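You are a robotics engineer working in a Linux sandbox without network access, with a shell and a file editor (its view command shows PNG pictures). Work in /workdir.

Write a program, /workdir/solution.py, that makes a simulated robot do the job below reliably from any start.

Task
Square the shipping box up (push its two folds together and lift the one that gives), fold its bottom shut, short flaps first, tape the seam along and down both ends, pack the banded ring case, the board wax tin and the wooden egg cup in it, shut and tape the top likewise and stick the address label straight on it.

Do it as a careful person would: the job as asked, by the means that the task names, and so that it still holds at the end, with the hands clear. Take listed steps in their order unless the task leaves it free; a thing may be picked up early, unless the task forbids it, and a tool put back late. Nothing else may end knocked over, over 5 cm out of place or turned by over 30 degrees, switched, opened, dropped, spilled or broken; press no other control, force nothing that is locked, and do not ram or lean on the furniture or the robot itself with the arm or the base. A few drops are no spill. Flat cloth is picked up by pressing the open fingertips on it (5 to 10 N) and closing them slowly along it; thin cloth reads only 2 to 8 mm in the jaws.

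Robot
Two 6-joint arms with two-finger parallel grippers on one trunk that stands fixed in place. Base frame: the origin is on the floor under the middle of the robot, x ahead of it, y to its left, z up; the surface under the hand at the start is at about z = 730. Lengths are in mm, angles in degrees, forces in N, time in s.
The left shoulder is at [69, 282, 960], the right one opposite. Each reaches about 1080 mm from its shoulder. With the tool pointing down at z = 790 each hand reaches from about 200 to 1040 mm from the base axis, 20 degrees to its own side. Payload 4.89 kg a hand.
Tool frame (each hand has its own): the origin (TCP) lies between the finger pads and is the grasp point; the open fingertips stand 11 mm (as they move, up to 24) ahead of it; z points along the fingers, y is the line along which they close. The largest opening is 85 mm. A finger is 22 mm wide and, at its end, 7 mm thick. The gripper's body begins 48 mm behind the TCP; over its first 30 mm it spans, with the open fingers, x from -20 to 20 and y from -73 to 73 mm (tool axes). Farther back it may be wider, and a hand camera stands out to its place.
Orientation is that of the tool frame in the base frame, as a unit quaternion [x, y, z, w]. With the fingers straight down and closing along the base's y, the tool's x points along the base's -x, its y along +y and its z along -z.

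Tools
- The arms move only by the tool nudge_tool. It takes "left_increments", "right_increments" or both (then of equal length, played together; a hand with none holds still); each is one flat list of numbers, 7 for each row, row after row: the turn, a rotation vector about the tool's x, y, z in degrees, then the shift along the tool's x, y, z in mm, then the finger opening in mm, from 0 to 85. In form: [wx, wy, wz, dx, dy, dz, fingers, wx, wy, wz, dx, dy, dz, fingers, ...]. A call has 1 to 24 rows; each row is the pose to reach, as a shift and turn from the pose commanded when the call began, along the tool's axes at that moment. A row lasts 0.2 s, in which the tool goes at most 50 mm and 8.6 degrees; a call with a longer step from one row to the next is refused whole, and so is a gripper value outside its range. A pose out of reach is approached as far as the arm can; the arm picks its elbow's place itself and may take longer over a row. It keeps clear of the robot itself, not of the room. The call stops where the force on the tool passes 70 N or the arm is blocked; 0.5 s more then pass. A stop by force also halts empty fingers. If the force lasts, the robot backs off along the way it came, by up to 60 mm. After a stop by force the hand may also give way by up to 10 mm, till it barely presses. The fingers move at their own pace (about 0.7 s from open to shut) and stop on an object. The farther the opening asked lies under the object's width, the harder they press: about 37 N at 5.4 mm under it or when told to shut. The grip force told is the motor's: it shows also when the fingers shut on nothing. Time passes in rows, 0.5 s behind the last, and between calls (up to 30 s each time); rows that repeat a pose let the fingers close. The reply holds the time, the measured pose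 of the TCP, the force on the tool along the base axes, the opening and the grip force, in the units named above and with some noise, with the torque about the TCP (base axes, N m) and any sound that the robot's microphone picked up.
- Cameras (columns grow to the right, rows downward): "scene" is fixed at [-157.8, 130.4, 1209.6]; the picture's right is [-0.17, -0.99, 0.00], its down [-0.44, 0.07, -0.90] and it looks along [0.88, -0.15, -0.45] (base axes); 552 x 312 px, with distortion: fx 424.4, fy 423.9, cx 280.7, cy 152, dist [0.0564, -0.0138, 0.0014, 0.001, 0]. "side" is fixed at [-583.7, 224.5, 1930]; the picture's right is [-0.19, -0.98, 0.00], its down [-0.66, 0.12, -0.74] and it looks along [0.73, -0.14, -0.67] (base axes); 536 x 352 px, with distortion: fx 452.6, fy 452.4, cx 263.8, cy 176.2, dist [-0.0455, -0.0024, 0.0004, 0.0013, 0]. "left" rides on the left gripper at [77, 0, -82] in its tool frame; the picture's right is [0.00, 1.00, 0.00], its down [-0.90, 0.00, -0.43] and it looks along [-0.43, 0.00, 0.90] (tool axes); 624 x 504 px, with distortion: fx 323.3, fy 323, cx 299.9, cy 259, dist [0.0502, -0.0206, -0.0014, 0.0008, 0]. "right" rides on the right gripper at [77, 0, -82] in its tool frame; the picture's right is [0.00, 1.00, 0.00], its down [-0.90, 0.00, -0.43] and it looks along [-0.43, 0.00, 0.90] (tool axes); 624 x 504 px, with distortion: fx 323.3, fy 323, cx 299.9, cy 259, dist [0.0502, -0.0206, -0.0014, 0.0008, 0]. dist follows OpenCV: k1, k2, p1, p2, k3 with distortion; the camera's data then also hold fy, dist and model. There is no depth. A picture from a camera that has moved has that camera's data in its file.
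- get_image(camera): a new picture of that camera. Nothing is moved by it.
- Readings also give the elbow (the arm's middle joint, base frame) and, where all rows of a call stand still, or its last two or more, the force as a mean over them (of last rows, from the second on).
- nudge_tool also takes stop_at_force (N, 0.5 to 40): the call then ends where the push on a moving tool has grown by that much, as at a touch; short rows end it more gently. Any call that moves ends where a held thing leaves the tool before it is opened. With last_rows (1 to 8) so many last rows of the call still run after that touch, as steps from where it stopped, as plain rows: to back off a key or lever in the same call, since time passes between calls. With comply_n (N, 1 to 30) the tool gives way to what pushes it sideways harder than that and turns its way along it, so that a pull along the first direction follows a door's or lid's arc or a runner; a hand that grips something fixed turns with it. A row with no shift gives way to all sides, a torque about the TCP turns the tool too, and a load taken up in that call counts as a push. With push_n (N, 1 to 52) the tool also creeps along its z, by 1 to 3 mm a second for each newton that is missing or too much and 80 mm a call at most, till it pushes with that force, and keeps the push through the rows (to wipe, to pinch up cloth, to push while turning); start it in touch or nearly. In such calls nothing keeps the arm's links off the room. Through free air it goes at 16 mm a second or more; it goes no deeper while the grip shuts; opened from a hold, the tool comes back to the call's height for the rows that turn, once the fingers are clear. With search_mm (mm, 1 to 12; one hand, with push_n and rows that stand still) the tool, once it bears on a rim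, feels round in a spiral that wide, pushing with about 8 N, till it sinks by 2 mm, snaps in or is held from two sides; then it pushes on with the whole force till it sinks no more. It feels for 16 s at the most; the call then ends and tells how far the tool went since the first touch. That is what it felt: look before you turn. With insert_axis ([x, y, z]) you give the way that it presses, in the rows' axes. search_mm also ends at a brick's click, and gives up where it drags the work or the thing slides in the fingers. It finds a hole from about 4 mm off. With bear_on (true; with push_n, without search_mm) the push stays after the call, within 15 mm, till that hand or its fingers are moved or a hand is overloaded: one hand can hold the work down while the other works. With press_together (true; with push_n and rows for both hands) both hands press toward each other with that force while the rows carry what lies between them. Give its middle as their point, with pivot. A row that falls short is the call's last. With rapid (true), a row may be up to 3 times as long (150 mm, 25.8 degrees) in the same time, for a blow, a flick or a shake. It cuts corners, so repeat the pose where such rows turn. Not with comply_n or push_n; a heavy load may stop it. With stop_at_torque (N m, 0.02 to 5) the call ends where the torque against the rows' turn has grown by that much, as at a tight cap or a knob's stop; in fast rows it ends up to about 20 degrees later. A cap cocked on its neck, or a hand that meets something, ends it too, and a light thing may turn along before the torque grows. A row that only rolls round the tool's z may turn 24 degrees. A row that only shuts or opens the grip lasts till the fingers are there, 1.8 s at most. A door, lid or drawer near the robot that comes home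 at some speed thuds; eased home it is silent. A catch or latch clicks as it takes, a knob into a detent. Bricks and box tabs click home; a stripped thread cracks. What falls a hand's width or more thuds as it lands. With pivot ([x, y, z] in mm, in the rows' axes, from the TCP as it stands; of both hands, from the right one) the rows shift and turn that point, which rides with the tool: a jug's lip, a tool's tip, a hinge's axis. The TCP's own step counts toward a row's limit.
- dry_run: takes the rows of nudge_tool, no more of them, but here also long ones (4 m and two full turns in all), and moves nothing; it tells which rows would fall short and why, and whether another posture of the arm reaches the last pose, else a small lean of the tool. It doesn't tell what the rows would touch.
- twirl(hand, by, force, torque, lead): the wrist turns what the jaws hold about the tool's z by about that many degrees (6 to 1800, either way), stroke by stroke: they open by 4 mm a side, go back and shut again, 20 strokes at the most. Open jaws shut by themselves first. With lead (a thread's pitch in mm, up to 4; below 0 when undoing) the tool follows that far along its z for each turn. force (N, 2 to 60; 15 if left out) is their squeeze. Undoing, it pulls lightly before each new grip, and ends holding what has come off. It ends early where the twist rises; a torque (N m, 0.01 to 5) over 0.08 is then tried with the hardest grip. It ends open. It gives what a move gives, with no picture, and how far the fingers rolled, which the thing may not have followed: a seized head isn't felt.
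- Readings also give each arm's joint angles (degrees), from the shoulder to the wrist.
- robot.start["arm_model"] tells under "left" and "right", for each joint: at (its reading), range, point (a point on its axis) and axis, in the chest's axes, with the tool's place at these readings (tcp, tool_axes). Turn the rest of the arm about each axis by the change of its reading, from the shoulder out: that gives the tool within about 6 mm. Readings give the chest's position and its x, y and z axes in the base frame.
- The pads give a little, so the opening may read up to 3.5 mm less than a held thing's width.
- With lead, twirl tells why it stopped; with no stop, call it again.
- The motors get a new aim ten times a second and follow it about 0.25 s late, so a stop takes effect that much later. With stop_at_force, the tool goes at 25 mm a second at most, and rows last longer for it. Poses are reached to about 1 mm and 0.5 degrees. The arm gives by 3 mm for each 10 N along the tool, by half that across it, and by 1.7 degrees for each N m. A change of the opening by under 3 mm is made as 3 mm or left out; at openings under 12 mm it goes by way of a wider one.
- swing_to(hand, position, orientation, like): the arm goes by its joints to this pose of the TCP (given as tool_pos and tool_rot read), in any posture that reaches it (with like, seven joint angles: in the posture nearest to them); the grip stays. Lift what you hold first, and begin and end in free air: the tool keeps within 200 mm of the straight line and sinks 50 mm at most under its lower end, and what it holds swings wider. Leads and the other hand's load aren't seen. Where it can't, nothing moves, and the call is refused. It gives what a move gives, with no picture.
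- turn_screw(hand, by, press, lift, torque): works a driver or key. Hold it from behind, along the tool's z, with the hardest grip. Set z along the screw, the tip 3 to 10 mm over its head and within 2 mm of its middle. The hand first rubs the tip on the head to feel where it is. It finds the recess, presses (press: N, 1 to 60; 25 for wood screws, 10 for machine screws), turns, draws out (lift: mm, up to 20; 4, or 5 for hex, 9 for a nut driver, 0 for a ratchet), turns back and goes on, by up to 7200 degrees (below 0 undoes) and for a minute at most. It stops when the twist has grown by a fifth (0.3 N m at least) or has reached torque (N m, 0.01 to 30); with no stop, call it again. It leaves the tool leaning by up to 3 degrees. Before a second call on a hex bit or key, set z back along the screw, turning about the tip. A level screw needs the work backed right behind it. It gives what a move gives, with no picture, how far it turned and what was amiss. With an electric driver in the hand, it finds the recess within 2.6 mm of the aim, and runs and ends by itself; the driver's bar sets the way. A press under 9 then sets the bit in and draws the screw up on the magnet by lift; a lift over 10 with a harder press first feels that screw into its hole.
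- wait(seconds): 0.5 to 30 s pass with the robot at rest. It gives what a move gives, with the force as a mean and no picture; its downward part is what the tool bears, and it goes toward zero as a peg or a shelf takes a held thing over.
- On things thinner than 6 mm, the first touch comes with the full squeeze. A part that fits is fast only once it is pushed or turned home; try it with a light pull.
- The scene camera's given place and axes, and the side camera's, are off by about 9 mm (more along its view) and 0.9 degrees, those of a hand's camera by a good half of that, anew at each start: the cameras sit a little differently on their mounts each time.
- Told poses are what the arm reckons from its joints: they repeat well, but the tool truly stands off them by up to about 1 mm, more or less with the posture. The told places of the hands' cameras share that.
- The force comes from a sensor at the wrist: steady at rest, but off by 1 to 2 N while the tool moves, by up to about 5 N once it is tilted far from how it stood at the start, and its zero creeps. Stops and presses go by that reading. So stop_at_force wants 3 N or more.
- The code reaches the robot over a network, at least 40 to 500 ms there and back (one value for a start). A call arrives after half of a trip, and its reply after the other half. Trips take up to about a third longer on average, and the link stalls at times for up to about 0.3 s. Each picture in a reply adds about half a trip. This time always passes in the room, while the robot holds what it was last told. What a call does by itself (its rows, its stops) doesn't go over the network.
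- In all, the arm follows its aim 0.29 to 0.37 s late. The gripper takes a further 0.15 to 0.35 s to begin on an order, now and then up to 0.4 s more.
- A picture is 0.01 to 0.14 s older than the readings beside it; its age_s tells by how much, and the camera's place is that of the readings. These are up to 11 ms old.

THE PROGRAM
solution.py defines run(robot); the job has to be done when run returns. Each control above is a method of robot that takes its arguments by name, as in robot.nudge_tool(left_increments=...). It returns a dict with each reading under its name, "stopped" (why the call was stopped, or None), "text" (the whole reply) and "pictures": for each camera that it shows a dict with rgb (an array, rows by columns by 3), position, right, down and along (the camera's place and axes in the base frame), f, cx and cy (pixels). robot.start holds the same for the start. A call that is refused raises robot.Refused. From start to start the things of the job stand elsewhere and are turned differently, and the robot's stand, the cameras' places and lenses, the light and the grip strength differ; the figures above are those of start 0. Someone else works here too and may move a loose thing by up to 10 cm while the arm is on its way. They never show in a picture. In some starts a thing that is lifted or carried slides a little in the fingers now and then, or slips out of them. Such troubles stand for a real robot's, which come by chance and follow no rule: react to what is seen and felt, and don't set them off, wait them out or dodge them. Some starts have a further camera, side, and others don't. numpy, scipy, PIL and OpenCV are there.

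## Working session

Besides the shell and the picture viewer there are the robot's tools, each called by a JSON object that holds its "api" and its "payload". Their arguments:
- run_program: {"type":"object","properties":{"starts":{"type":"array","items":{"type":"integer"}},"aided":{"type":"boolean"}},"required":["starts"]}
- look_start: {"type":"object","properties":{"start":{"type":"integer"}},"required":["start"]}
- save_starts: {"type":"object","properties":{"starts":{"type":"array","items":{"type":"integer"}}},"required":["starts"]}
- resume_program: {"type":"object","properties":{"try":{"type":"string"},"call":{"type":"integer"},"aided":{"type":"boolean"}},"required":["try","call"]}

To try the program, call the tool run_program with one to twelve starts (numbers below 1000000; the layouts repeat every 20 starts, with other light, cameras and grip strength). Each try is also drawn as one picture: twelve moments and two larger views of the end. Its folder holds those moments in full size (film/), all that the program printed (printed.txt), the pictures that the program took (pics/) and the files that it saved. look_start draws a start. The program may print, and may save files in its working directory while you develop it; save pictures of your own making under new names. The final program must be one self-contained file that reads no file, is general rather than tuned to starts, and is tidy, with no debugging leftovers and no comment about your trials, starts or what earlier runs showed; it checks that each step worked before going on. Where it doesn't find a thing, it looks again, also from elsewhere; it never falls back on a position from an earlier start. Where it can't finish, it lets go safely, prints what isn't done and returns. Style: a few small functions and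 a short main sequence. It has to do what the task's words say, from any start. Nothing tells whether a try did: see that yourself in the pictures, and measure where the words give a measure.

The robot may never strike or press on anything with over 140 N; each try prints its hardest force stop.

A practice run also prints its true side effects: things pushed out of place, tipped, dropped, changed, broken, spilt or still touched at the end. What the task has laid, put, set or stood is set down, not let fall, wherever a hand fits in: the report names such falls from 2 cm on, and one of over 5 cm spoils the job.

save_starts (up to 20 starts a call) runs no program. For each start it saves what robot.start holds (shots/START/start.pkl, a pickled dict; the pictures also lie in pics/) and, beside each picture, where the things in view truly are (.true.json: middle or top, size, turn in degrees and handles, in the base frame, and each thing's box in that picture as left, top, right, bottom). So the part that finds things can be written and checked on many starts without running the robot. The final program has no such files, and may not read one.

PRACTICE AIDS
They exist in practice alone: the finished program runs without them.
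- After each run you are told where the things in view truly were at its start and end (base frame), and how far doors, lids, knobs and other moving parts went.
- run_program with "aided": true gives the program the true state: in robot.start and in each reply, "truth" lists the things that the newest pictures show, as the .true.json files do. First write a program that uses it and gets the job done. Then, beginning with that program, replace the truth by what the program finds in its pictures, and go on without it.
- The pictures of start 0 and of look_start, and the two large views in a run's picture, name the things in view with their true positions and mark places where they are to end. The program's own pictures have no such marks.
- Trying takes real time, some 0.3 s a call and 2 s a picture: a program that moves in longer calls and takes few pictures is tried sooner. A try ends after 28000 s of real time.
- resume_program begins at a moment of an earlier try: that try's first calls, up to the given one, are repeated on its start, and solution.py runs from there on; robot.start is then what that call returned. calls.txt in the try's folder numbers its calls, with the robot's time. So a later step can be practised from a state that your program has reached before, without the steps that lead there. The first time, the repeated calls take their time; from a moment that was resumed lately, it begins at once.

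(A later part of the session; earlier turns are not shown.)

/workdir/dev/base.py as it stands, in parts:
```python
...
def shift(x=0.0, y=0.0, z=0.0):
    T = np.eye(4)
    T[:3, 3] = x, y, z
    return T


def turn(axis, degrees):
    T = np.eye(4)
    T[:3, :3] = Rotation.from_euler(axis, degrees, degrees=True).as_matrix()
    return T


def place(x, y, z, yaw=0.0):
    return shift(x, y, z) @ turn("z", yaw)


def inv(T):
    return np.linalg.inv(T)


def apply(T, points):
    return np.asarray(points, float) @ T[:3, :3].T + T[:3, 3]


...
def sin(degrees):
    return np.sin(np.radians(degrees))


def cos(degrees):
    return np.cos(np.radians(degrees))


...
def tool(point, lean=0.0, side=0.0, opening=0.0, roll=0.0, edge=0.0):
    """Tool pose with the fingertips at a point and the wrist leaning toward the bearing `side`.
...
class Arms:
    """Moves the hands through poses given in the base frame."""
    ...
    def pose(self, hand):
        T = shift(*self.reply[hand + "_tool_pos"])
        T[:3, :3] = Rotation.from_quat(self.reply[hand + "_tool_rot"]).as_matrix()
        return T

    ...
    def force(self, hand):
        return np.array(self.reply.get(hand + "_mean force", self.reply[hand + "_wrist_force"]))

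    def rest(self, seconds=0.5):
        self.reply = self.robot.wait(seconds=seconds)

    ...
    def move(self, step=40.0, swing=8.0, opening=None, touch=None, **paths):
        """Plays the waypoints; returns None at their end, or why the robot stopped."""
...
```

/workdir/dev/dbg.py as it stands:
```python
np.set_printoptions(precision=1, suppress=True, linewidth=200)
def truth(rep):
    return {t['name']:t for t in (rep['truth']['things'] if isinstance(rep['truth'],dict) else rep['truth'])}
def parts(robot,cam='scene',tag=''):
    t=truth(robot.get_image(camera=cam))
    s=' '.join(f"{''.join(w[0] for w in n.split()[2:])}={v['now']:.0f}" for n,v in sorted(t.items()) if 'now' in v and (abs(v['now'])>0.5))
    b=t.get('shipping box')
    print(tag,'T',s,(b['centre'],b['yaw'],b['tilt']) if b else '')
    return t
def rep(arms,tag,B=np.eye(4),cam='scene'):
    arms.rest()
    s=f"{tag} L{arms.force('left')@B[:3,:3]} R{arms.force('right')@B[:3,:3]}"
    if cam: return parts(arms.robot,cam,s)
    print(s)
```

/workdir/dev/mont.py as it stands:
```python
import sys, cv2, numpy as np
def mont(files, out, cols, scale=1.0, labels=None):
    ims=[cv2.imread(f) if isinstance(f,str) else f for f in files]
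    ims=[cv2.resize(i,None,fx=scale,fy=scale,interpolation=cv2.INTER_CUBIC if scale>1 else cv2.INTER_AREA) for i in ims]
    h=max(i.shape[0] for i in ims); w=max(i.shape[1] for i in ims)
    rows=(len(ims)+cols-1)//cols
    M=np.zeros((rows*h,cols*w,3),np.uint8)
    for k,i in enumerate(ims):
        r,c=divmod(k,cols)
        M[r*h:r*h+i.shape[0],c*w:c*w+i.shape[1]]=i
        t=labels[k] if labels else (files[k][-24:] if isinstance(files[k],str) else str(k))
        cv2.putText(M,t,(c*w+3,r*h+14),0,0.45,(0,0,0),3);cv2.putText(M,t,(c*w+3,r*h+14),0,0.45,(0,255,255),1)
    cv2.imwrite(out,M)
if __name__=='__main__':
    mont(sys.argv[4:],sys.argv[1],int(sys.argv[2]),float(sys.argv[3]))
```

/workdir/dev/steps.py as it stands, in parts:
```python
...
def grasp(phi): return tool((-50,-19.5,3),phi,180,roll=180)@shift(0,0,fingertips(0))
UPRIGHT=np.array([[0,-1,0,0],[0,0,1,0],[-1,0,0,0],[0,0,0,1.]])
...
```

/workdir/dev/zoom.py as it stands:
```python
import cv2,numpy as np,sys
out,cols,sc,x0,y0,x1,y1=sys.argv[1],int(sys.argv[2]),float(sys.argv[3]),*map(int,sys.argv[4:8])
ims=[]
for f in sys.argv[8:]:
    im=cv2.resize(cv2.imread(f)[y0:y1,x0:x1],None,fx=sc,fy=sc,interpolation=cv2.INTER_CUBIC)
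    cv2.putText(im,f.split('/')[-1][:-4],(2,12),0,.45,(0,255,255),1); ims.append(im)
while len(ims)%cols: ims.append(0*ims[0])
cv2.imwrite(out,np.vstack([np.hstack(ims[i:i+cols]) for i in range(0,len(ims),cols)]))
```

{"api": "resume_program", "payload": {"try": "runs/023_start7", "call": 209}}

```text
start 7: the program ran to its end; ended at 444 s after 63 calls; force stops 0; side effects: parcel back bottom is still touched; parcel gun is still touched; picture: runs/028_start7/film.png
truly, at the start (base frame, mm): shipping box middle [640.0, 17.0, 732.0], turned -60.0 degrees; banded ring case middle [872.0, -371.0, 748.0], turned -71.0 degrees; shipping box inside top [606.0, -3.0, 798.0], turned -60.0 degrees; board wax tin middle [480.0, 115.0, 744.0], turned 84.0 degrees; wooden egg cup middle [539.0, 216.0, 750.0], turned 129.0 degrees; address label middle [680.0, 264.0, 805.0], turned -22.0 degrees; label feeder middle [681.0, 267.0, 767.0], turned -22.0 degrees; shipping box back bottom flap middle [637.0, -135.0, 740.0], turned to 0.0 degrees (shut 90.0, open 0.0); shipping box right bottom flap middle [656.0, -159.0, 734.0], turned to -0.0 degrees (shut 90.0, open 0.0); shipping box left wall middle [625.0, 43.0, 738.0], turned to 2.0 degrees (shut 90.0, open 0.0); shipping box left bottom flap middle [560.0, 5.0, 738.0], turned to 0.0 degrees (shut 90.0, open 0.0); shipping box left top flap middle [690.0, 81.0, 738.0], turned to 0.0 degrees (shut 90.0, open 0.0); shipping box back wall middle [705.0, -95.0, 740.0], turned to 178.0 degrees (shut 90.0, open 0.0); shipping box right wall middle [721.0, -122.0, 734.0], turned to 2.0 degrees (shut 90.0, open 0.0); shipping box front bottom flap middle [572.0, -23.0, 732.0], turned to 0.0 degrees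 (shut 90.0, open 0.0); shipping box front top flap middle [708.0, 57.0, 732.0], turned to 0.0 degrees (shut 90.0, open 0.0)
truly, at the end (base frame, mm): shipping box middle [595.0, -128.0, 841.0], turned -45.0 degrees; banded ring case middle [872.0, -371.0, 748.0], turned -71.0 degrees; shipping box inside top [642.0, -81.0, 881.0], turned -45.0 degrees; board wax tin middle [480.0, 115.0, 744.0], turned 84.0 degrees; wooden egg cup middle [539.0, 216.0, 750.0], turned 129.0 degrees; address label middle [680.0, 264.0, 805.0], turned -22.0 degrees; shipping box back bottom flap middle [670.0, -62.0, 887.0], turned to 90.3 degrees (shut 90.0, open 0.0); shipping box back wall middle [694.0, -39.0, 841.0], turned to 93.0 degrees (shut 90.0, open 0.0); red tape gun middle [586.0, -38.0, 1082.0], turned -60.0 degrees; shipping box right bottom flap middle [690.0, -128.0, 883.0], turned to 90.0 degrees (shut 90.0, open 0.0); shipping box left bottom flap middle [598.0, -39.0, 883.0], turned to 90.0 degrees (shut 90.0, open 0.0); shipping box front bottom flap middle [618.0, -105.0, 887.0], turned to 90.4 degrees (shut 90.0, open 0.0); shipping box left wall middle [576.0, -15.0, 841.0], turned to 87.0 degrees (shut 90.0, open 0.0); shipping box right wall middle [713.0, -152.0, 841.0], turned to 87.0 degrees (shut 90.0, open 0.0); shipping box back top flap middle [693.0, -39.0, 763.0], turned to 1.3 degrees (shut 90.0, open 0.0); shipping box left top flap middle [577.0, -15.0, 767.0], turned to 1.3 degrees (shut 90.0, open 0.0)
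truly, parts that move: shipping box back bottom flap turns from 90 (shut) to 0 (open) degrees: 0 at the start, 0 to 90.4 on the way, 90.3 at the end; shipping box right bottom flap turns from 90 (shut) to 0 (open) degrees: -0 at the start, -0 to 90 on the way, 90 at the end; shipping box left wall turns from 90 (shut) to 0 (open) degrees: 2 at the start, 2 to 87 on the way, 87 at the end; shipping box left bottom flap turns from 90 (shut) to 0 (open) degrees: 0 at the start, 0 to 90 on the way, 90 at the end; shipping box left top flap turns from 90 (shut) to 0 (open) degrees: 0 at the start, 0 to 1.4 on the way, 1.3 at the end; shipping box back wall turns from 90 (shut) to 0 (open) degrees: 178 at the start, 93 to 178 on the way, 93 at the end; shipping box right wall turns from 90 (shut) to 0 (open) degrees: 2 at the start, 2 to 87 on the way, 87 at the end; shipping box front bottom flap turns from 90 (shut) to 0 (open) degrees: 0 at the start, 0 to 90.4 on the way, 90.4 at the end
45 (array([-44.3,  -0.2,  56. ]), 49.0) [-1.9 -0.3 15.8] [ 137.7 -221.    47.1] contact y 8.70282072972473 x 13.969796607682369
45 (array([-11.1,   0.2,  58.9]), 47.7) [-1.1 -0.5 10.9] [ 173.3  -93.  -143.6] contact y 15.86761322626543 x 8.520953973896352
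45 (array([18.6,  0.9, 59.3]), 47.9) [-1.6 -0.1 11.5] [ 313.8 -132.8   69.8] contact y 27.189600130760255 x 11.511967359059698
60 (array([48.5,  0.8, 51.6]), 63.7) [-1.4  0.4 12.5] [  57.6 -195.   181.4] contact y 4.612689552213452 x 15.615636037965476
15 (array([83. ,  0.9, 58.8]), 15.9) [-1.6 -0.1  8.1] [  72.9 -271.4  122.5] contact y 8.981663961678947 x 33.419479460424526
```

```bash
cd /workdir; python3 dev/zoom.py tmp/m.png 4 3.2 185 75 315 165 $(ls runs/028_start7/pics/*scene.png | tail -10)
```

```text
(no output)
```

View /workdir/tmp/m.png

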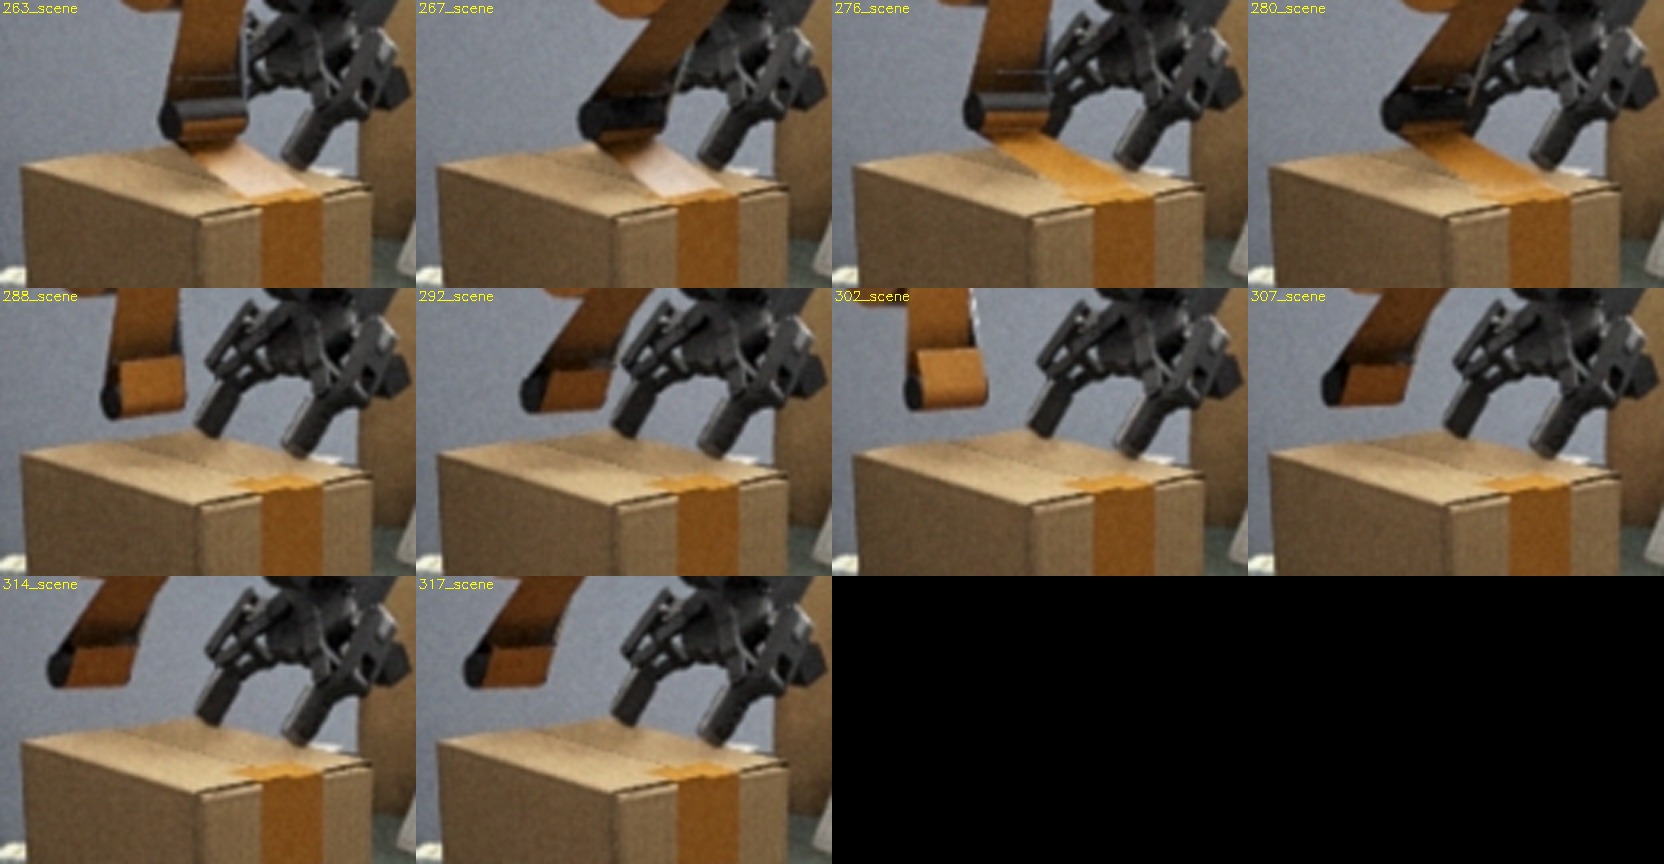

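```bash
cd /workdir; cat > dev/e17.py <<'E'
def run(robot):
    a=Arms(robot)
    B=place(641,-82,841.5,135)
    H=UPRIGHT@shift(-141.5,50.5,0)@grasp(44)
    gun=lambda x,z,lean: B@shift(x,0,z)@turn('y',lean)@H
    def where(): 
        T=inv(B)@a.pose('right')@inv(H); return T[:3,3], round(float(np.degrees(np.arctan2(T[0,2],T[0,0]))),1)
    a.opening['right']=0; a.opening['left']=50
    a.rest(); F0=a.force('right')
    def R(tag,cam='scene'):
        a.rest(); s=f"{tag} {where()} F{(a.force('right')-F0)@B[:3,:3]}"
        if cam:
            g=truth(robot.get_image(camera=cam)).get('red tape gun')
            if g: s+=f" c{apply(inv(B),g['centre'])} h{apply(inv(B),g['handles'][0])} {g['yaw']} {g['tilt']}"
        print(s)
    a.move(right=gun(-130,-14,-10),step=4); R('free')
    a.move(right=gun(-107,-14,-10),step=3); R('press')
    a.move(right=gun(-105,-14,-10),step=3); R('press')
    a.move(right=gun(-103,-14,-10),step=3); R('press')
    a.move(right=gun(-102,10,-10),step=4); R('up')
    a.move(right=gun(-102,44,-10),step=4); R('up')
    a.move(right=[gun(-96-6*cos(s),44+10*sin(s),-10+s*.15) for s in range(10,91,10)]+[gun(-70,54,8)],step=4,swing=4); R('top')
    hold=lambda z: B@tool((0,-56,z),40,-90,85,edge=11)
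    a.move(left=shift(0,0,10)@a.aim['left'],right=gun(-70,54,8),step=4)
    a.move(left=[shift(0,0,20)@a.aim['left'],hold(75)],opening=85,step=20)
    a.move(left=hold(38),right=gun(-70,54,8),step=5)
    for x,l in ((0,8),(60,8),(90,25),(92,45)):
        a.move(right=gun(x,54-l*.06,l),step=5,swing=4); R('top')
    a.move(right=[gun(96+9*sin(s),44+8*cos(s),45+s*.25) for s in range(0,91,10)],step=4,swing=4); R('corner')
    a.move(right=gun(105,20,70),step=4,swing=4); R('down')
    a.move(right=gun(105,-14,70),step=4,swing=4); R('down')
    a.move(right=gun(150,-14,70),step=4,swing=4); R('away')
    robot.get_image(camera='right')
E
cat dev/base.py dev/dbg.py dev/steps.py dev/e17.py > solution.py
```

```text
(no output)
```

{"api": "resume_program", "payload": {"try": "runs/021_start7", "call": 173, "aided": true}}

```text
start 7: the program ran to its end; ended at 310 s after 53 calls; force stops 0; side effects: parcel back bottom is still touched; parcel gun is still touched; picture: runs/029_start7/film.png
truly, at the start (base frame, mm): shipping box middle [640.0, 17.0, 732.0], turned -60.0 degrees; banded ring case middle [872.0, -371.0, 748.0], turned -71.0 degrees; shipping box inside top [606.0, -3.0, 798.0], turned -60.0 degrees; board wax tin middle [480.0, 115.0, 744.0], turned 84.0 degrees; wooden egg cup middle [539.0, 216.0, 750.0], turned 129.0 degrees; address label middle [680.0, 264.0, 805.0], turned -22.0 degrees; label feeder middle [681.0, 267.0, 767.0], turned -22.0 degrees; shipping box back bottom flap middle [637.0, -135.0, 740.0], turned to 0.0 degrees (shut 90.0, open 0.0); shipping box right bottom flap middle [656.0, -159.0, 734.0], turned to -0.0 degrees (shut 90.0, open 0.0); shipping box left wall middle [625.0, 43.0, 738.0],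 turned to 2.0 degrees (shut 90.0, open 0.0); shipping box left bottom flap middle [560.0, 5.0, 738.0], turned to 0.0 degrees (shut 90.0, open 0.0); shipping box left top flap middle [690.0, 81.0, 738.0], turned to 0.0 degrees (shut 90.0, open 0.0); shipping box back wall middle [705.0, -95.0, 740.0], turned to 178.0 degrees (shut 90.0, open 0.0); shipping box right wall middle [721.0, -122.0, 734.0], turned to 2.0 degrees (shut 90.0, open 0.0); shipping box front bottom flap middle [572.0, -23.0, 732.0], turned to 0.0 degrees (shut 90.0, open 0.0); shipping box front top flap middle [708.0, 57.0, 732.0], turned to 0.0 degrees (shut 90.0, open 0.0)
truly, at the end (base frame, mm): shipping box middle [595.0, -128.0, 841.0], turned -45.0 degrees; banded ring case middle [872.0, -371.0, 748.0], turned -71.0 degrees; shipping box inside top [642.0, -81.0, 881.0], turned -45.0 degrees; board wax tin middle [480.0, 115.0, 744.0], turned 84.0 degrees; wooden egg cup middle [539.0, 216.0, 750.0], turned 129.0 degrees; address label middle [680.0, 264.0, 805.0], turned -22.0 degrees; shipping box back bottom flap middle [670.0, -62.0, 887.0], turned to 90.3 degrees (shut 90.0, open 0.0); shipping box back wall middle [694.0, -39.0, 841.0], turned to 93.0 degrees (shut 90.0, open 0.0); red tape gun middle [449.0, 103.0, 919.0], turned -46.0 degrees; shipping box left bottom flap middle [598.0, -40.0, 883.0], turned to 90.0 degrees (shut 90.0, open 0.0); shipping box right bottom flap middle [690.0, -128.0, 883.0], turned to 90.0 degrees (shut 90.0, open 0.0); shipping box front bottom flap middle [618.0, -105.0, 887.0], turned to 90.3 degrees (shut 90.0, open 0.0); shipping box left wall middle [576.0, -15.0, 841.0], turned to 87.0 degrees (shut 90.0, open 0.0); shipping box right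 wall middle [713.0, -152.0, 841.0], turned to 87.0 degrees (shut 90.0, open 0.0); shipping box back top flap middle [693.0, -39.0, 763.0], turned to 1.5 degrees (shut 90.0, open 0.0); shipping box left top flap middle [576.0, -15.0, 767.0], turned to 1.3 degrees (shut 90.0, open 0.0)
truly, parts that move: shipping box back bottom flap turns from 90 (shut) to 0 (open) degrees: 0 at the start, 0 to 90.4 on the way, 90.3 at the end; shipping box right bottom flap turns from 90 (shut) to 0 (open) degrees: -0 at the start, -0 to 90 on the way, 90 at the end; shipping box left wall turns from 90 (shut) to 0 (open) degrees: 2 at the start, 2 to 87 on the way, 87 at the end; shipping box left bottom flap turns from 90 (shut) to 0 (open) degrees: 0 at the start, 0 to 90 on the way, 90 at the end; shipping box left top flap turns from 90 (shut) to 0 (open) degrees: 0 at the start, 0 to 1.4 on the way, 1.3 at the end; shipping box back wall turns from 90 (shut) to 0 (open) degrees: 178 at the start, 93 to 178 on the way, 93 at the end; shipping box right wall turns from 90 (shut) to 0 (open) degrees: 2 at the start, 2 to 87 on the way, 87 at the end; shipping box front bottom flap turns from 90 (shut) to 0 (open) degrees: 0 at the start, 0 to 90.4 on the way, 90.3 at the end
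free (array([-131.2,    1. ,  -14.4]), -9.7) F[ 0.3 -0.   0.1] c[-202.9    4.9  117.5] h[-201.5    4.9  212.5] 136.0 90
press (array([-115.2,    0. ,  -16.4]), -8.0) F[-5.1  0.2  0.4] c[-183.8    4.2  117.5] h[-179.6    4.2  212.5] 137.0 90
press (array([-114.3,    0.3,  -16.4]), -7.6) F[-6.   0.2 -0.8] c[-182.4    4.2  118.5] h[-176.8    4.2  213.5] 136.0 90
press (array([-113.9,   -0.6,  -16.3]), -7.4) F[-7.2 -0.1  0.5] c[-181.     4.2  118.5] h[-175.4    4.2  213.5] 135.0 90
up (array([-112.9,    0.3,    7. ]), -7.3) F[-6.5 -0.3 -1.1] c[-180.3    4.9  141.5] h[-173.2    4.9  236.5] 138.0 90
up (array([-112.6,    0.3,   40.5]), -7.3) F[-6.2  0.3 -1. ] c[-180.3    4.9  175.5] h[-173.2    4.9  270.5] 139.0 90
top (array([-71.4,  -1.6,  58.5]), 8.6) F[-1.4 -0.9 11.4] c[-99.    4.2 206.5] h[-67.2   4.9 296.5] -45.0 90
STOPPED stopped in row 3 (left hand): the held thing left the tool; the commanded pose is now the measured one
top (array([-2.3, -0.6, 58.6]), 8.7) F[-1.6 -0.4 12. ] c[-29.7   4.2 206.5] h[  2.8   4.2 296.5] -46.0 90
top (array([57.3, -0.2, 58.5]), 8.7) F[-1.5 -0.7 12.5] c[ 30.4   4.9 206.5] h[ 62.9   4.9 296.5] -46.0 90
top (array([85.4, -1. , 58.5]), 26.5) F[-1.5 -0.6 11.4] c[104.7   4.2 207.5] h[162.6   4.2 283.5] -45.0 89
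top (array([87.1,  0.4, 58.4]), 46.9) F[-0.1 -1.1 11.3] c[157.7   4.9 191.5] h[238.3   4.9 241.5] -46.0 89
corner (array([106.6,   0.5,  40.2]), 66.7) F[ 2.5 -0.8  0.4] c[218.5   4.9 140.5] h[311.8   3.5 161.5] -46.0 90
down (array([106.5,   1. ,  16.6]), 69.3) F[ 2.2 -0.8 -0.1] c[222.7   4.9 111.5] h[316.1   3.5 128.5] -46.0 90
down (array([106.5,   0.4, -18.4]), 69.1) F[ 2.5 -0.6  0.7] c[222.7   4.9  76.5] h[316.1   3.5  93.5] -46.0 90
away (array([148.8,   0.6, -15.2]), 70.2) F[-0.6 -0.7 -0.3] c[266.6   4.9  77.5] h[360.6   2.8  93.5] -46.0 90
```

```bash
cd /workdir; python3 dev/zoom.py tmp/m.png 4 2.3 150 90 330 200 $(ls runs/029_start7/pics/*scene.png | tail -15)
```

```text
(no output)
```

View /workdir/tmp/m.png

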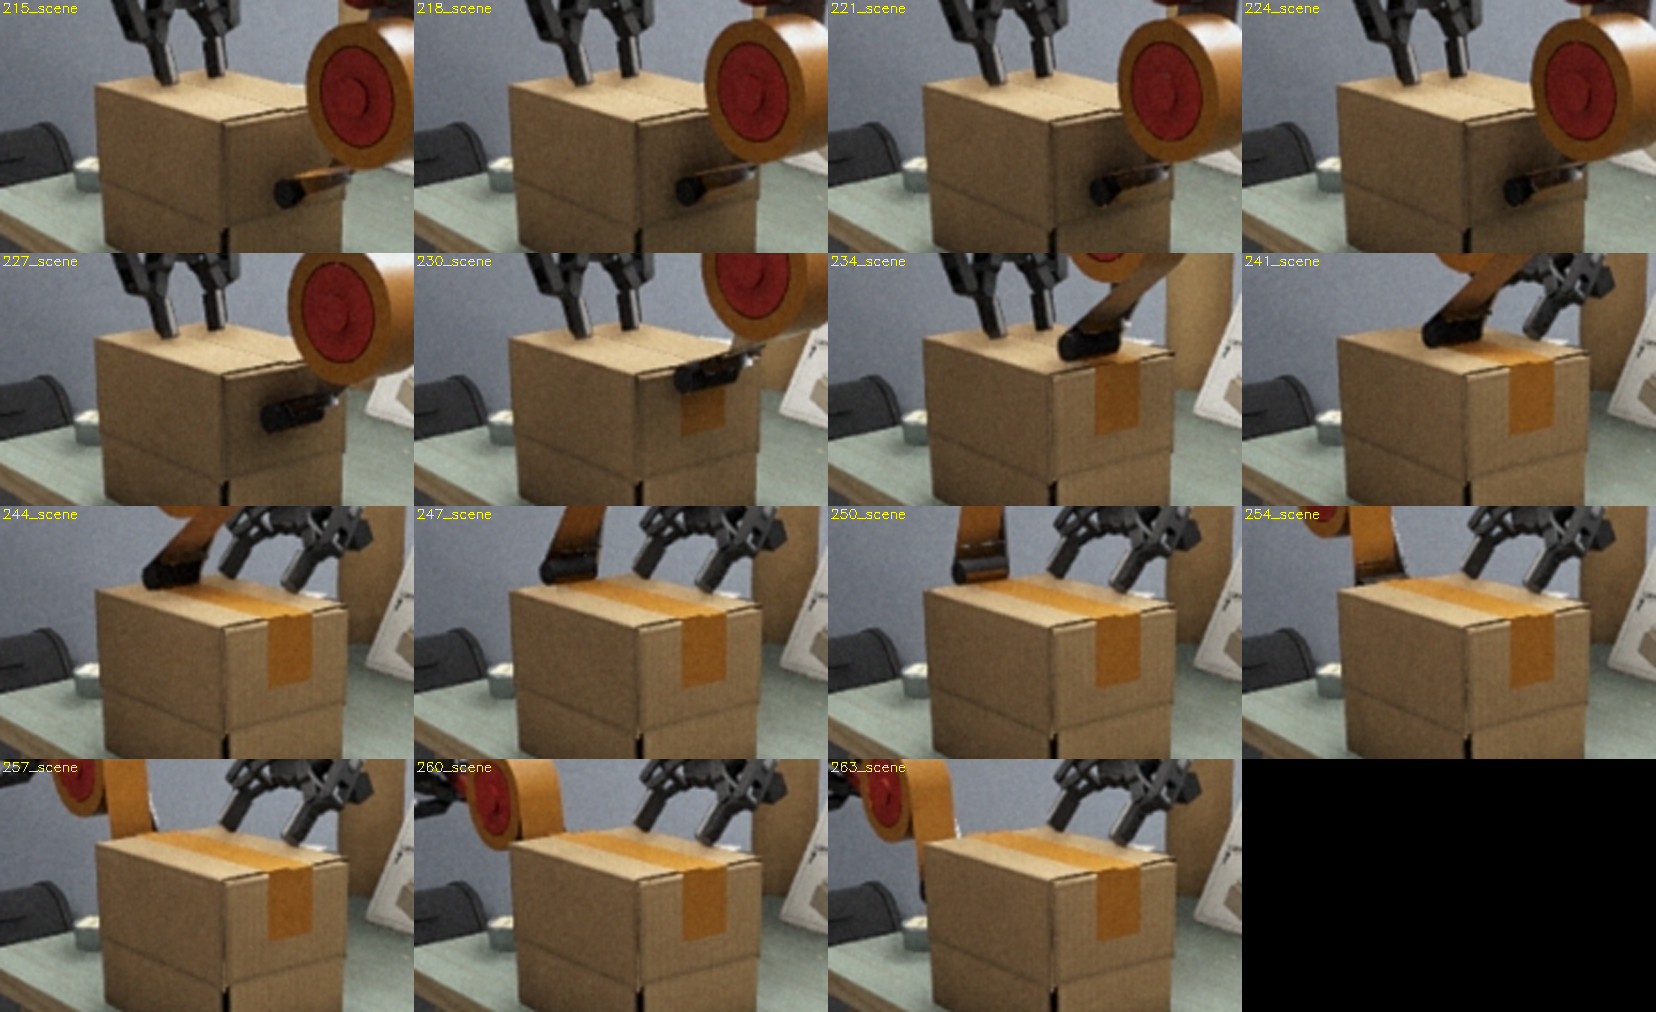

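```bash
cd /workdir; tail -22 runs/029_start7/calls.txt | tr '\n' ';'; cat > dev/e18.py <<'E'
def run(robot):
    a=Arms(robot)
    B=place(641,-82,841.5,135)
    H=UPRIGHT@shift(-141.5,50.5,0)@grasp(44)
    gun=lambda x,z,lean: B@shift(x,0,z)@turn('y',lean)@H
    def where(): 
        T=inv(B)@a.pose('right')@inv(H); return T[:3,3], round(float(np.degrees(np.arctan2(T[0,2],T[0,0]))),1)
    a.opening['right']=0; a.opening['left']=85
    F0=B[:3,:3]@np.array([-3.2,.6,-3.6])
    def R(tag,cam=None):
        a.rest(); print(f"{tag} {where()} F{(a.force('right')-F0)@B[:3,:3]} L{a.force('left')@B[:3,:3]}")
        if cam: robot.get_image(camera=cam)
    hold=lambda z,x=0: B@tool((x,-56,z),40,-90,85,edge=11)
    a.move(left=hold(38),right=gun(92,52,45),step=5)
    for s0 in (0,30,60):
        a.move(right=[gun(94+9*sin(s),44+8*cos(s),45+s*.3) for s in range(s0,s0+31,10)],step=4,swing=4); R('corner')
    a.move(right=gun(102,20,72),step=4,swing=4); R('down')
    a.move(right=gun(102,-14,72),step=4,swing=4); R('down')
    a.move(right=gun(130,-14,72),step=4,swing=4); R('away')
    a.move(left=[hold(60),hold(70,90),B@tool((140,-60,30),50,-70,85)],right=gun(130,-14,72),step=10); R('look','left')
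    for l in (55,45,35,25):
        a.move(right=gun(122,-20,l),step=4,swing=4); R(l,'left')
    a.move(right=gun(150,-14,40),step=4,swing=4); R('away','left')
E
cat dev/base.py dev/dbg.py dev/steps.py dev/e18.py > solution.py
```

```text
205 279.9 s wait;206 280.0 s get_image;207 284.3 s nudge_tool;208 285.3 s wait;209 285.4 s get_image;210 288.9 s nudge_tool;211 290.0 s wait;212 290.0 s get_image;213 295.6 s nudge_tool;214 297.2 s nudge_tool;215 298.4 s wait;216 298.4 s get_image;217 300.8 s nudge_tool;218 301.9 s wait;219 301.9 s get_image;220 304.4 s nudge_tool;221 305.5 s wait;222 305.6 s get_image;223 308.7 s nudge_tool;224 309.7 s wait;225 309.8 s get_image;226 309.9 s get_image;
```

{"api": "resume_program", "payload": {"try": "runs/029_start7", "call": 211}}

```text
start 7: the program ran to its end; ended at 341 s after 31 calls; force stops 0; side effects: parcel gun is still touched; parcel back bottom is still touched; picture: runs/030_start7/film.png
truly, at the start (base frame, mm): shipping box middle [640.0, 17.0, 732.0], turned -60.0 degrees; banded ring case middle [872.0, -371.0, 748.0], turned -71.0 degrees; shipping box inside top [606.0, -3.0, 798.0], turned -60.0 degrees; board wax tin middle [480.0, 115.0, 744.0], turned 84.0 degrees; wooden egg cup middle [539.0, 216.0, 750.0], turned 129.0 degrees; address label middle [680.0, 264.0, 805.0], turned -22.0 degrees; label feeder middle [681.0, 267.0, 767.0], turned -22.0 degrees; shipping box back bottom flap middle [637.0, -135.0, 740.0], turned to 0.0 degrees (shut 90.0, open 0.0); shipping box right bottom flap middle [656.0, -159.0, 734.0], turned to -0.0 degrees (shut 90.0, open 0.0); shipping box left wall middle [625.0, 43.0, 738.0], turned to 2.0 degrees (shut 90.0, open 0.0); shipping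 box left bottom flap middle [560.0, 5.0, 738.0], turned to 0.0 degrees (shut 90.0, open 0.0); shipping box left top flap middle [690.0, 81.0, 738.0], turned to 0.0 degrees (shut 90.0, open 0.0); shipping box back wall middle [705.0, -95.0, 740.0], turned to 178.0 degrees (shut 90.0, open 0.0); shipping box right wall middle [721.0, -122.0, 734.0], turned to 2.0 degrees (shut 90.0, open 0.0); shipping box front bottom flap middle [572.0, -23.0, 732.0], turned to 0.0 degrees (shut 90.0, open 0.0); shipping box front top flap middle [708.0, 57.0, 732.0], turned to 0.0 degrees (shut 90.0, open 0.0)
truly, at the end (base frame, mm): shipping box middle [685.0, -70.0, 881.0], turned 2.0 degrees; banded ring case middle [872.0, -371.0, 748.0], turned -71.0 degrees; shipping box inside top [675.0, 4.0, 905.0], turned 2.0 degrees; board wax tin middle [480.0, 115.0, 744.0], turned 84.0 degrees; wooden egg cup middle [539.0, 216.0, 750.0], turned 129.0 degrees; address label middle [680.0, 264.0, 805.0], turned -22.0 degrees; red tape gun middle [491.0, 61.0, 963.0], turned -50.0 degrees; shipping box left wall middle [597.0, -7.0, 842.0], turned to 87.0 degrees (shut 90.0, open 0.0); shipping box back bottom flap middle [681.0, 38.0, 906.0], turned to 90.3 degrees (shut 90.0, open 0.0); shipping box back wall middle [694.0, 61.0, 857.0], turned to 93.0 degrees (shut 90.0, open 0.0); shipping box front bottom flap middle [673.0, -28.0, 917.0], turned to 90.3 degrees (shut 90.0, open 0.0); shipping box left top flap middle [620.0, -22.0, 772.0], turned to 3.3 degrees (shut 90.0, open 0.0); shipping box back top flap middle [716.0, 38.0, 785.0], turned to 13.2 degrees (shut 90.0, open 0.0); shipping box right wall middle [783.0, -1.0, 896.0], turned to 87.0 degrees (shut 90.0, open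 0.0); shipping box front top flap middle [707.0, -85.0, 807.0], turned to 0.6 degrees (shut 90.0, open 0.0); shipping box right top flap middle [804.0, -16.0, 826.0], turned to -0.0 degrees (shut 90.0, open 0.0)
truly, parts that move: shipping box back bottom flap turns from 90 (shut) to 0 (open) degrees: 0 at the start, 0 to 90.4 on the way, 90.3 at the end; shipping box right bottom flap turns from 90 (shut) to 0 (open) degrees: -0 at the start, -0 to 90 on the way, 90 at the end; shipping box left wall turns from 90 (shut) to 0 (open) degrees: 2 at the start, 2 to 87.1 on the way, 87 at the end; shipping box left bottom flap turns from 90 (shut) to 0 (open) degrees: 0 at the start, 0 to 90 on the way, 90 at the end; shipping box left top flap turns from 90 (shut) to 0 (open) degrees: 0 at the start, 0 to 3.4 on the way, 3.3 at the end; shipping box back wall turns from 90 (shut) to 0 (open) degrees: 178 at the start, 92.9 to 178 on the way, 93 at the end; shipping box right wall turns from 90 (shut) to 0 (open) degrees: 2 at the start, 2 to 87.1 on the way, 87 at the end; shipping box front bottom flap turns from 90 (shut) to 0 (open) degrees: 0 at the start, 0 to 90.4 on the way, 90.3 at the end
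corner (array([105.9,  -0.4,  41.8]), 51.5) F[ 2.5 -0.5  0. ] L[ 5.1  1.6 39.7]
corner (array([106.2,  -0.4,  39.7]), 61.3) F[ 0.  -0.3  0.1] L[ 5.   1.2 39.7]
corner (array([107.2,  -0.3,  36.2]), 70.4) F[-0.  -0.3 -0. ] L[ 4.8  1.  39.6]
down (array([106.9,  -1.3,  12.3]), 70.4) F[ 0.1 -0.2 -0.1] L[ 4.6  1.  39.6]
down (array([107.7,  -1.2, -21.5]), 70.4) F[-0.2 -0.2  0.4] L[ 4.4  0.9 39.5]
away (array([135.4,  -0.3, -20.5]), 70.4) F[-0.3 -0.  -0.6] L[ 4.2  0.9 39.5]
look (array([138.1,  -0.3, -24.5]), 69.3) F[ 3.4 -0.3 -2. ] L[ 6.1 -3.3 42.3]
55 (array([130.6,   1.5, -27.6]), 53.1) F[4.7 1.  0.5] L[ 4.8 -3.1 42.4]
45 (array([130.3,   2.5, -27.2]), 43.3) F[4.5 1.4 0.8] L[ 4.8 -3.6 41.9]
35 (array([129.1,   2.8, -26.6]), 33.3) F[4.9 1.4 2.4] L[ 4.8 -3.7 42.8]
25 (array([129.2,   2.6, -25.4]), 23.4) F[4.5 2.3 3.7] L[ 4.8 -4.4 43.6]
away (array([156.5,  -0.2, -20.3]), 38.2) F[-0.2 -0.4  0.3] L[ 7.7 -3.9 39.6]
```

```bash
cd /workdir; python3 dev/mont.py tmp/m.png 3 0.9 $(ls runs/030_start7/pics/*left.png | tail -6)
```

```text
(no output)
```

View /workdir/tmp/m.png

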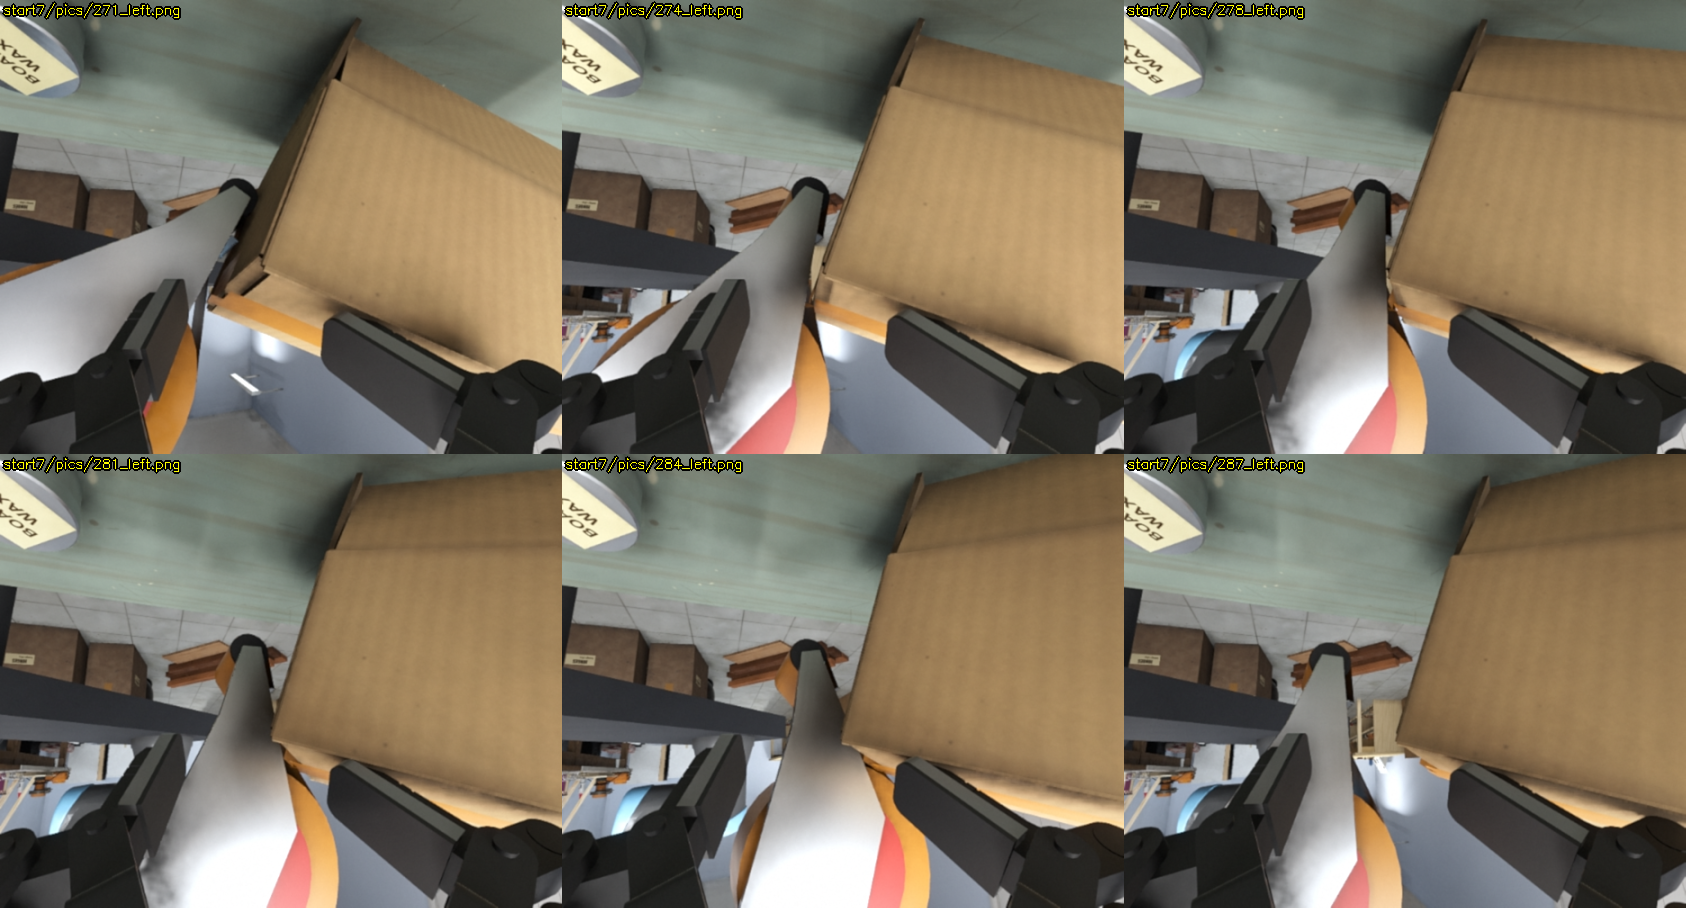

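```bash
cd /workdir; cat > dev/e17.py <<'E'
def run(robot):
    a=Arms(robot)
    B=place(641,-82,841.5,135)
    H=UPRIGHT@shift(-141.5,50.5,0)@grasp(44)
    gun=lambda x,z,lean: B@shift(x,-3,z)@turn('y',lean)@H
    def where(): 
        T=inv(B)@a.pose('right')@inv(H); return T[:3,3], round(float(np.degrees(np.arctan2(T[0,2],T[0,0]))),1)
    a.opening['right']=0; a.opening['left']=50
    a.rest(); F0=a.force('right')
    def R(tag,cam=None):
        a.rest(); F=(a.force('right')-F0)@B[:3,:3]; print(f"{tag} {where()} F{F} L{a.force('left')@B[:3,:3]}")
        if cam: robot.get_image(camera=cam)
        return F
    a.move(right=gun(-130,-14,-20),step=4); R('free')
    a.move(right=gun(-104,-14,-20),step=3); R('press')
    a.move(right=gun(-103,44,-20),step=5); R('up')
    a.move(right=[gun(-96-7*cos(s),44+10*sin(s),-20+s*.25) for s in range(10,91,10)]+[gun(-70,54,8)],step=4,swing=4); R('top','scene')
    hold=lambda z,x=0: B@tool((x,-56,z),40,-90,85,edge=11)
    a.move(left=shift(0,0,10)@a.aim['left'],right=gun(-70,54,8),step=4)
    a.move(left=[shift(0,0,20)@a.aim['left'],hold(75)],opening=85,step=20)
    a.move(left=hold(38),right=gun(-70,54,8),step=5)
    a.move(right=[gun(50,54,8),gun(90,53,25)],step=7,swing=4); R('top')
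    for s0 in (0,30,60):
        a.move(right=[gun(92+10*sin(s),43+9.5*cos(s),25+s*.5) for s in range(s0+10,s0+31,10)],step=4,swing=4); R('corner')
    a.move(right=gun(102,20,72),step=4,swing=4); R('down')
    a.move(right=gun(102,-14,72),step=4,swing=4); R('down')
    a.move(right=gun(135,-14,72),step=4,swing=4); R('away')
    a.move(left=[hold(60),hold(80),B@tool((150,-110,70),35,-60,85)],right=gun(135,-14,72),step=10); R('look','left')
    for x,l in ((115,55),(113,45),(114,38),(116,32)):
        a.move(right=gun(x,-14,l),step=4,swing=4); R(l,'left')
    a.move(right=gun(150,-14,40),step=4,swing=4); R('away','left')
E
cat dev/base.py dev/dbg.py dev/steps.py dev/e17.py > solution.py
```

```text
(no output)
```

{"api": "resume_program", "payload": {"try": "runs/021_start7", "call": 173}}

```text
start 7: the program ran to its end; ended at 328 s after 48 calls; force stops 0; side effects: parcel gun is still touched; picture: runs/031_start7/film.png
truly, at the start (base frame, mm): shipping box middle [640.0, 17.0, 732.0], turned -60.0 degrees; banded ring case middle [872.0, -371.0, 748.0], turned -71.0 degrees; shipping box inside top [606.0, -3.0, 798.0], turned -60.0 degrees; board wax tin middle [480.0, 115.0, 744.0], turned 84.0 degrees; wooden egg cup middle [539.0, 216.0, 750.0], turned 129.0 degrees; address label middle [680.0, 264.0, 805.0], turned -22.0 degrees; label feeder middle [681.0, 267.0, 767.0], turned -22.0 degrees; shipping box back bottom flap middle [637.0, -135.0, 740.0], turned to 0.0 degrees (shut 90.0, open 0.0); shipping box right bottom flap middle [656.0, -159.0, 734.0], turned to -0.0 degrees (shut 90.0, open 0.0); shipping box left wall middle [625.0, 43.0, 738.0], turned to 2.0 degrees (shut 90.0, open 0.0); shipping box left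 bottom flap middle [560.0, 5.0, 738.0], turned to 0.0 degrees (shut 90.0, open 0.0); shipping box left top flap middle [690.0, 81.0, 738.0], turned to 0.0 degrees (shut 90.0, open 0.0); shipping box back wall middle [705.0, -95.0, 740.0], turned to 178.0 degrees (shut 90.0, open 0.0); shipping box right wall middle [721.0, -122.0, 734.0], turned to 2.0 degrees (shut 90.0, open 0.0); shipping box front bottom flap middle [572.0, -23.0, 732.0], turned to 0.0 degrees (shut 90.0, open 0.0); shipping box front top flap middle [708.0, 57.0, 732.0], turned to 0.0 degrees (shut 90.0, open 0.0)
truly, at the end (base frame, mm): shipping box middle [598.0, -131.0, 841.0], turned -44.0 degrees; banded ring case middle [872.0, -371.0, 748.0], turned -71.0 degrees; shipping box inside top [644.0, -83.0, 881.0], turned -44.0 degrees; board wax tin middle [480.0, 115.0, 744.0], turned 84.0 degrees; wooden egg cup middle [539.0, 216.0, 750.0], turned 129.0 degrees; address label middle [680.0, 264.0, 805.0], turned -22.0 degrees; red tape gun middle [496.0, 61.0, 966.0], turned -47.0 degrees; shipping box left wall middle [577.0, -18.0, 841.0], turned to 87.0 degrees (shut 90.0, open 0.0); shipping box left bottom flap middle [600.0, -42.0, 883.0], turned to 90.0 degrees (shut 90.0, open 0.0); shipping box back bottom flap middle [672.0, -63.0, 887.0], turned to 90.3 degrees (shut 90.0, open 0.0); shipping box back wall middle [695.0, -39.0, 841.0], turned to 93.0 degrees (shut 90.0, open 0.0); shipping box left top flap middle [578.0, -18.0, 767.0], turned to 1.4 degrees (shut 90.0, open 0.0); shipping box front bottom flap middle [621.0, -107.0, 887.0], turned to 90.3 degrees (shut 90.0, open 0.0); shipping box back top flap middle [695.0, -40.0, 763.0], turned to 1.6 degrees (shut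 90.0, open 0.0); label feeder middle [681.0, 267.0, 767.0], turned -22.0 degrees; shipping box right bottom flap middle [693.0, -128.0, 883.0], turned to 90.0 degrees (shut 90.0, open 0.0)
truly, parts that move: shipping box back bottom flap turns from 90 (shut) to 0 (open) degrees: 0 at the start, 0 to 90.4 on the way, 90.3 at the end; shipping box right bottom flap turns from 90 (shut) to 0 (open) degrees: -0 at the start, -0 to 90 on the way, 90 at the end; shipping box left wall turns from 90 (shut) to 0 (open) degrees: 2 at the start, 2 to 87 on the way, 87 at the end; shipping box left bottom flap turns from 90 (shut) to 0 (open) degrees: 0 at the start, 0 to 90 on the way, 90 at the end; shipping box left top flap turns from 90 (shut) to 0 (open) degrees: 0 at the start, 0 to 1.4 on the way, 1.4 at the end; shipping box back wall turns from 90 (shut) to 0 (open) degrees: 178 at the start, 93 to 178 on the way, 93 at the end; shipping box right wall turns from 90 (shut) to 0 (open) degrees: 2 at the start, 2 to 87 on the way, 87 at the end; shipping box front bottom flap turns from 90 (shut) to 0 (open) degrees: 0 at the start, 0 to 90.4 on the way, 90.3 at the end
free (array([-131.2,   -3.2,  -14.6]), -19.7) F[ 0.3 -0.1 -0.2] L[ 3.   0.3 16.1]
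press (array([-114.4,   -3.3,  -17.5]), -17.4) F[-7.4 -0.2  0.3] L[ 3.4  0.2 16.3]
up (array([-112.8,   -2.4,   39.8]), -17.4) F[-6.5  0.1 -1.3] L[ 3.5  0.2 16.3]
top (array([-69.9,  -4.6,  58.5]), 8.3) F[-1.6 -1.  10.5] L[ 2.4 -0.  15.8]
STOPPED stopped in row 3 (left hand): the held thing left the tool; the commanded pose is now the measured one
top (array([84.4, -3.5, 58.5]), 26.5) F[-1.4 -0.8 10.7] L[ 3.   0.9 19.3]
corner (array([91.2, -2.8, 58.2]), 42.0) F[-1.3 -0.4  9.8] L[ 2.9  0.9 19.3]
corner (array([102.6,  -1.7,  50.9]), 55.4) F[ 7.4 -0.5  9.9] L[ 1.8  0.9 18.9]
corner (array([102.4,  -2.4,  51. ]), 71.8) F[ 8.1 -1.2 11.8] L[ 1.   0.8 18.7]
down (array([101.2,  -2.7,  19.4]), 72.1) F[-0.5 -0.5 -0.2] L[-3.4  1.7 18.5]
down (array([101.1,  -2.6, -14.6]), 72.1) F[-0.1 -0.5 -0.1] L[-3.1  1.5 18.5]
away (array([133.2,  -2.2, -14.6]), 72.3) F[-0.3 -0.6 -0.6] L[-3.   1.5 18.5]
look (array([133.1,  -2.5, -14.8]), 72.3) F[-0.3 -0.5 -0.6] L[0.3 0.7 0.5]
55 (array([113.1,  -3.6, -14.4]), 55.5) F[ 0.2 -0.6 -0.2] L[0.3 0.7 0.5]
45 (array([111.3,  -2.9, -14.3]), 45.5) F[ 0.6 -0.9 -0.2] L[0.3 0.7 0.5]
38 (array([113.2,  -2.8, -15. ]), 38.2) F[ 0.6 -0.7 -0. ] L[0.2 0.7 0.5]
32 (array([114.7,  -2.8, -15.1]), 32.2) F[ 0.4 -1.  -0. ] L[0.2 0.7 0.5]
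away (array([148.7,  -3. , -15.4]), 40.0) F[-0.2 -0.8  0.5] L[0.2 0.7 0.5]
```

```bash
cd /workdir; python3 dev/mont.py tmp/m.png 3 0.85 $(ls runs/031_start7/pics/*left.png | tail -6)
```

```text
(no output)
```

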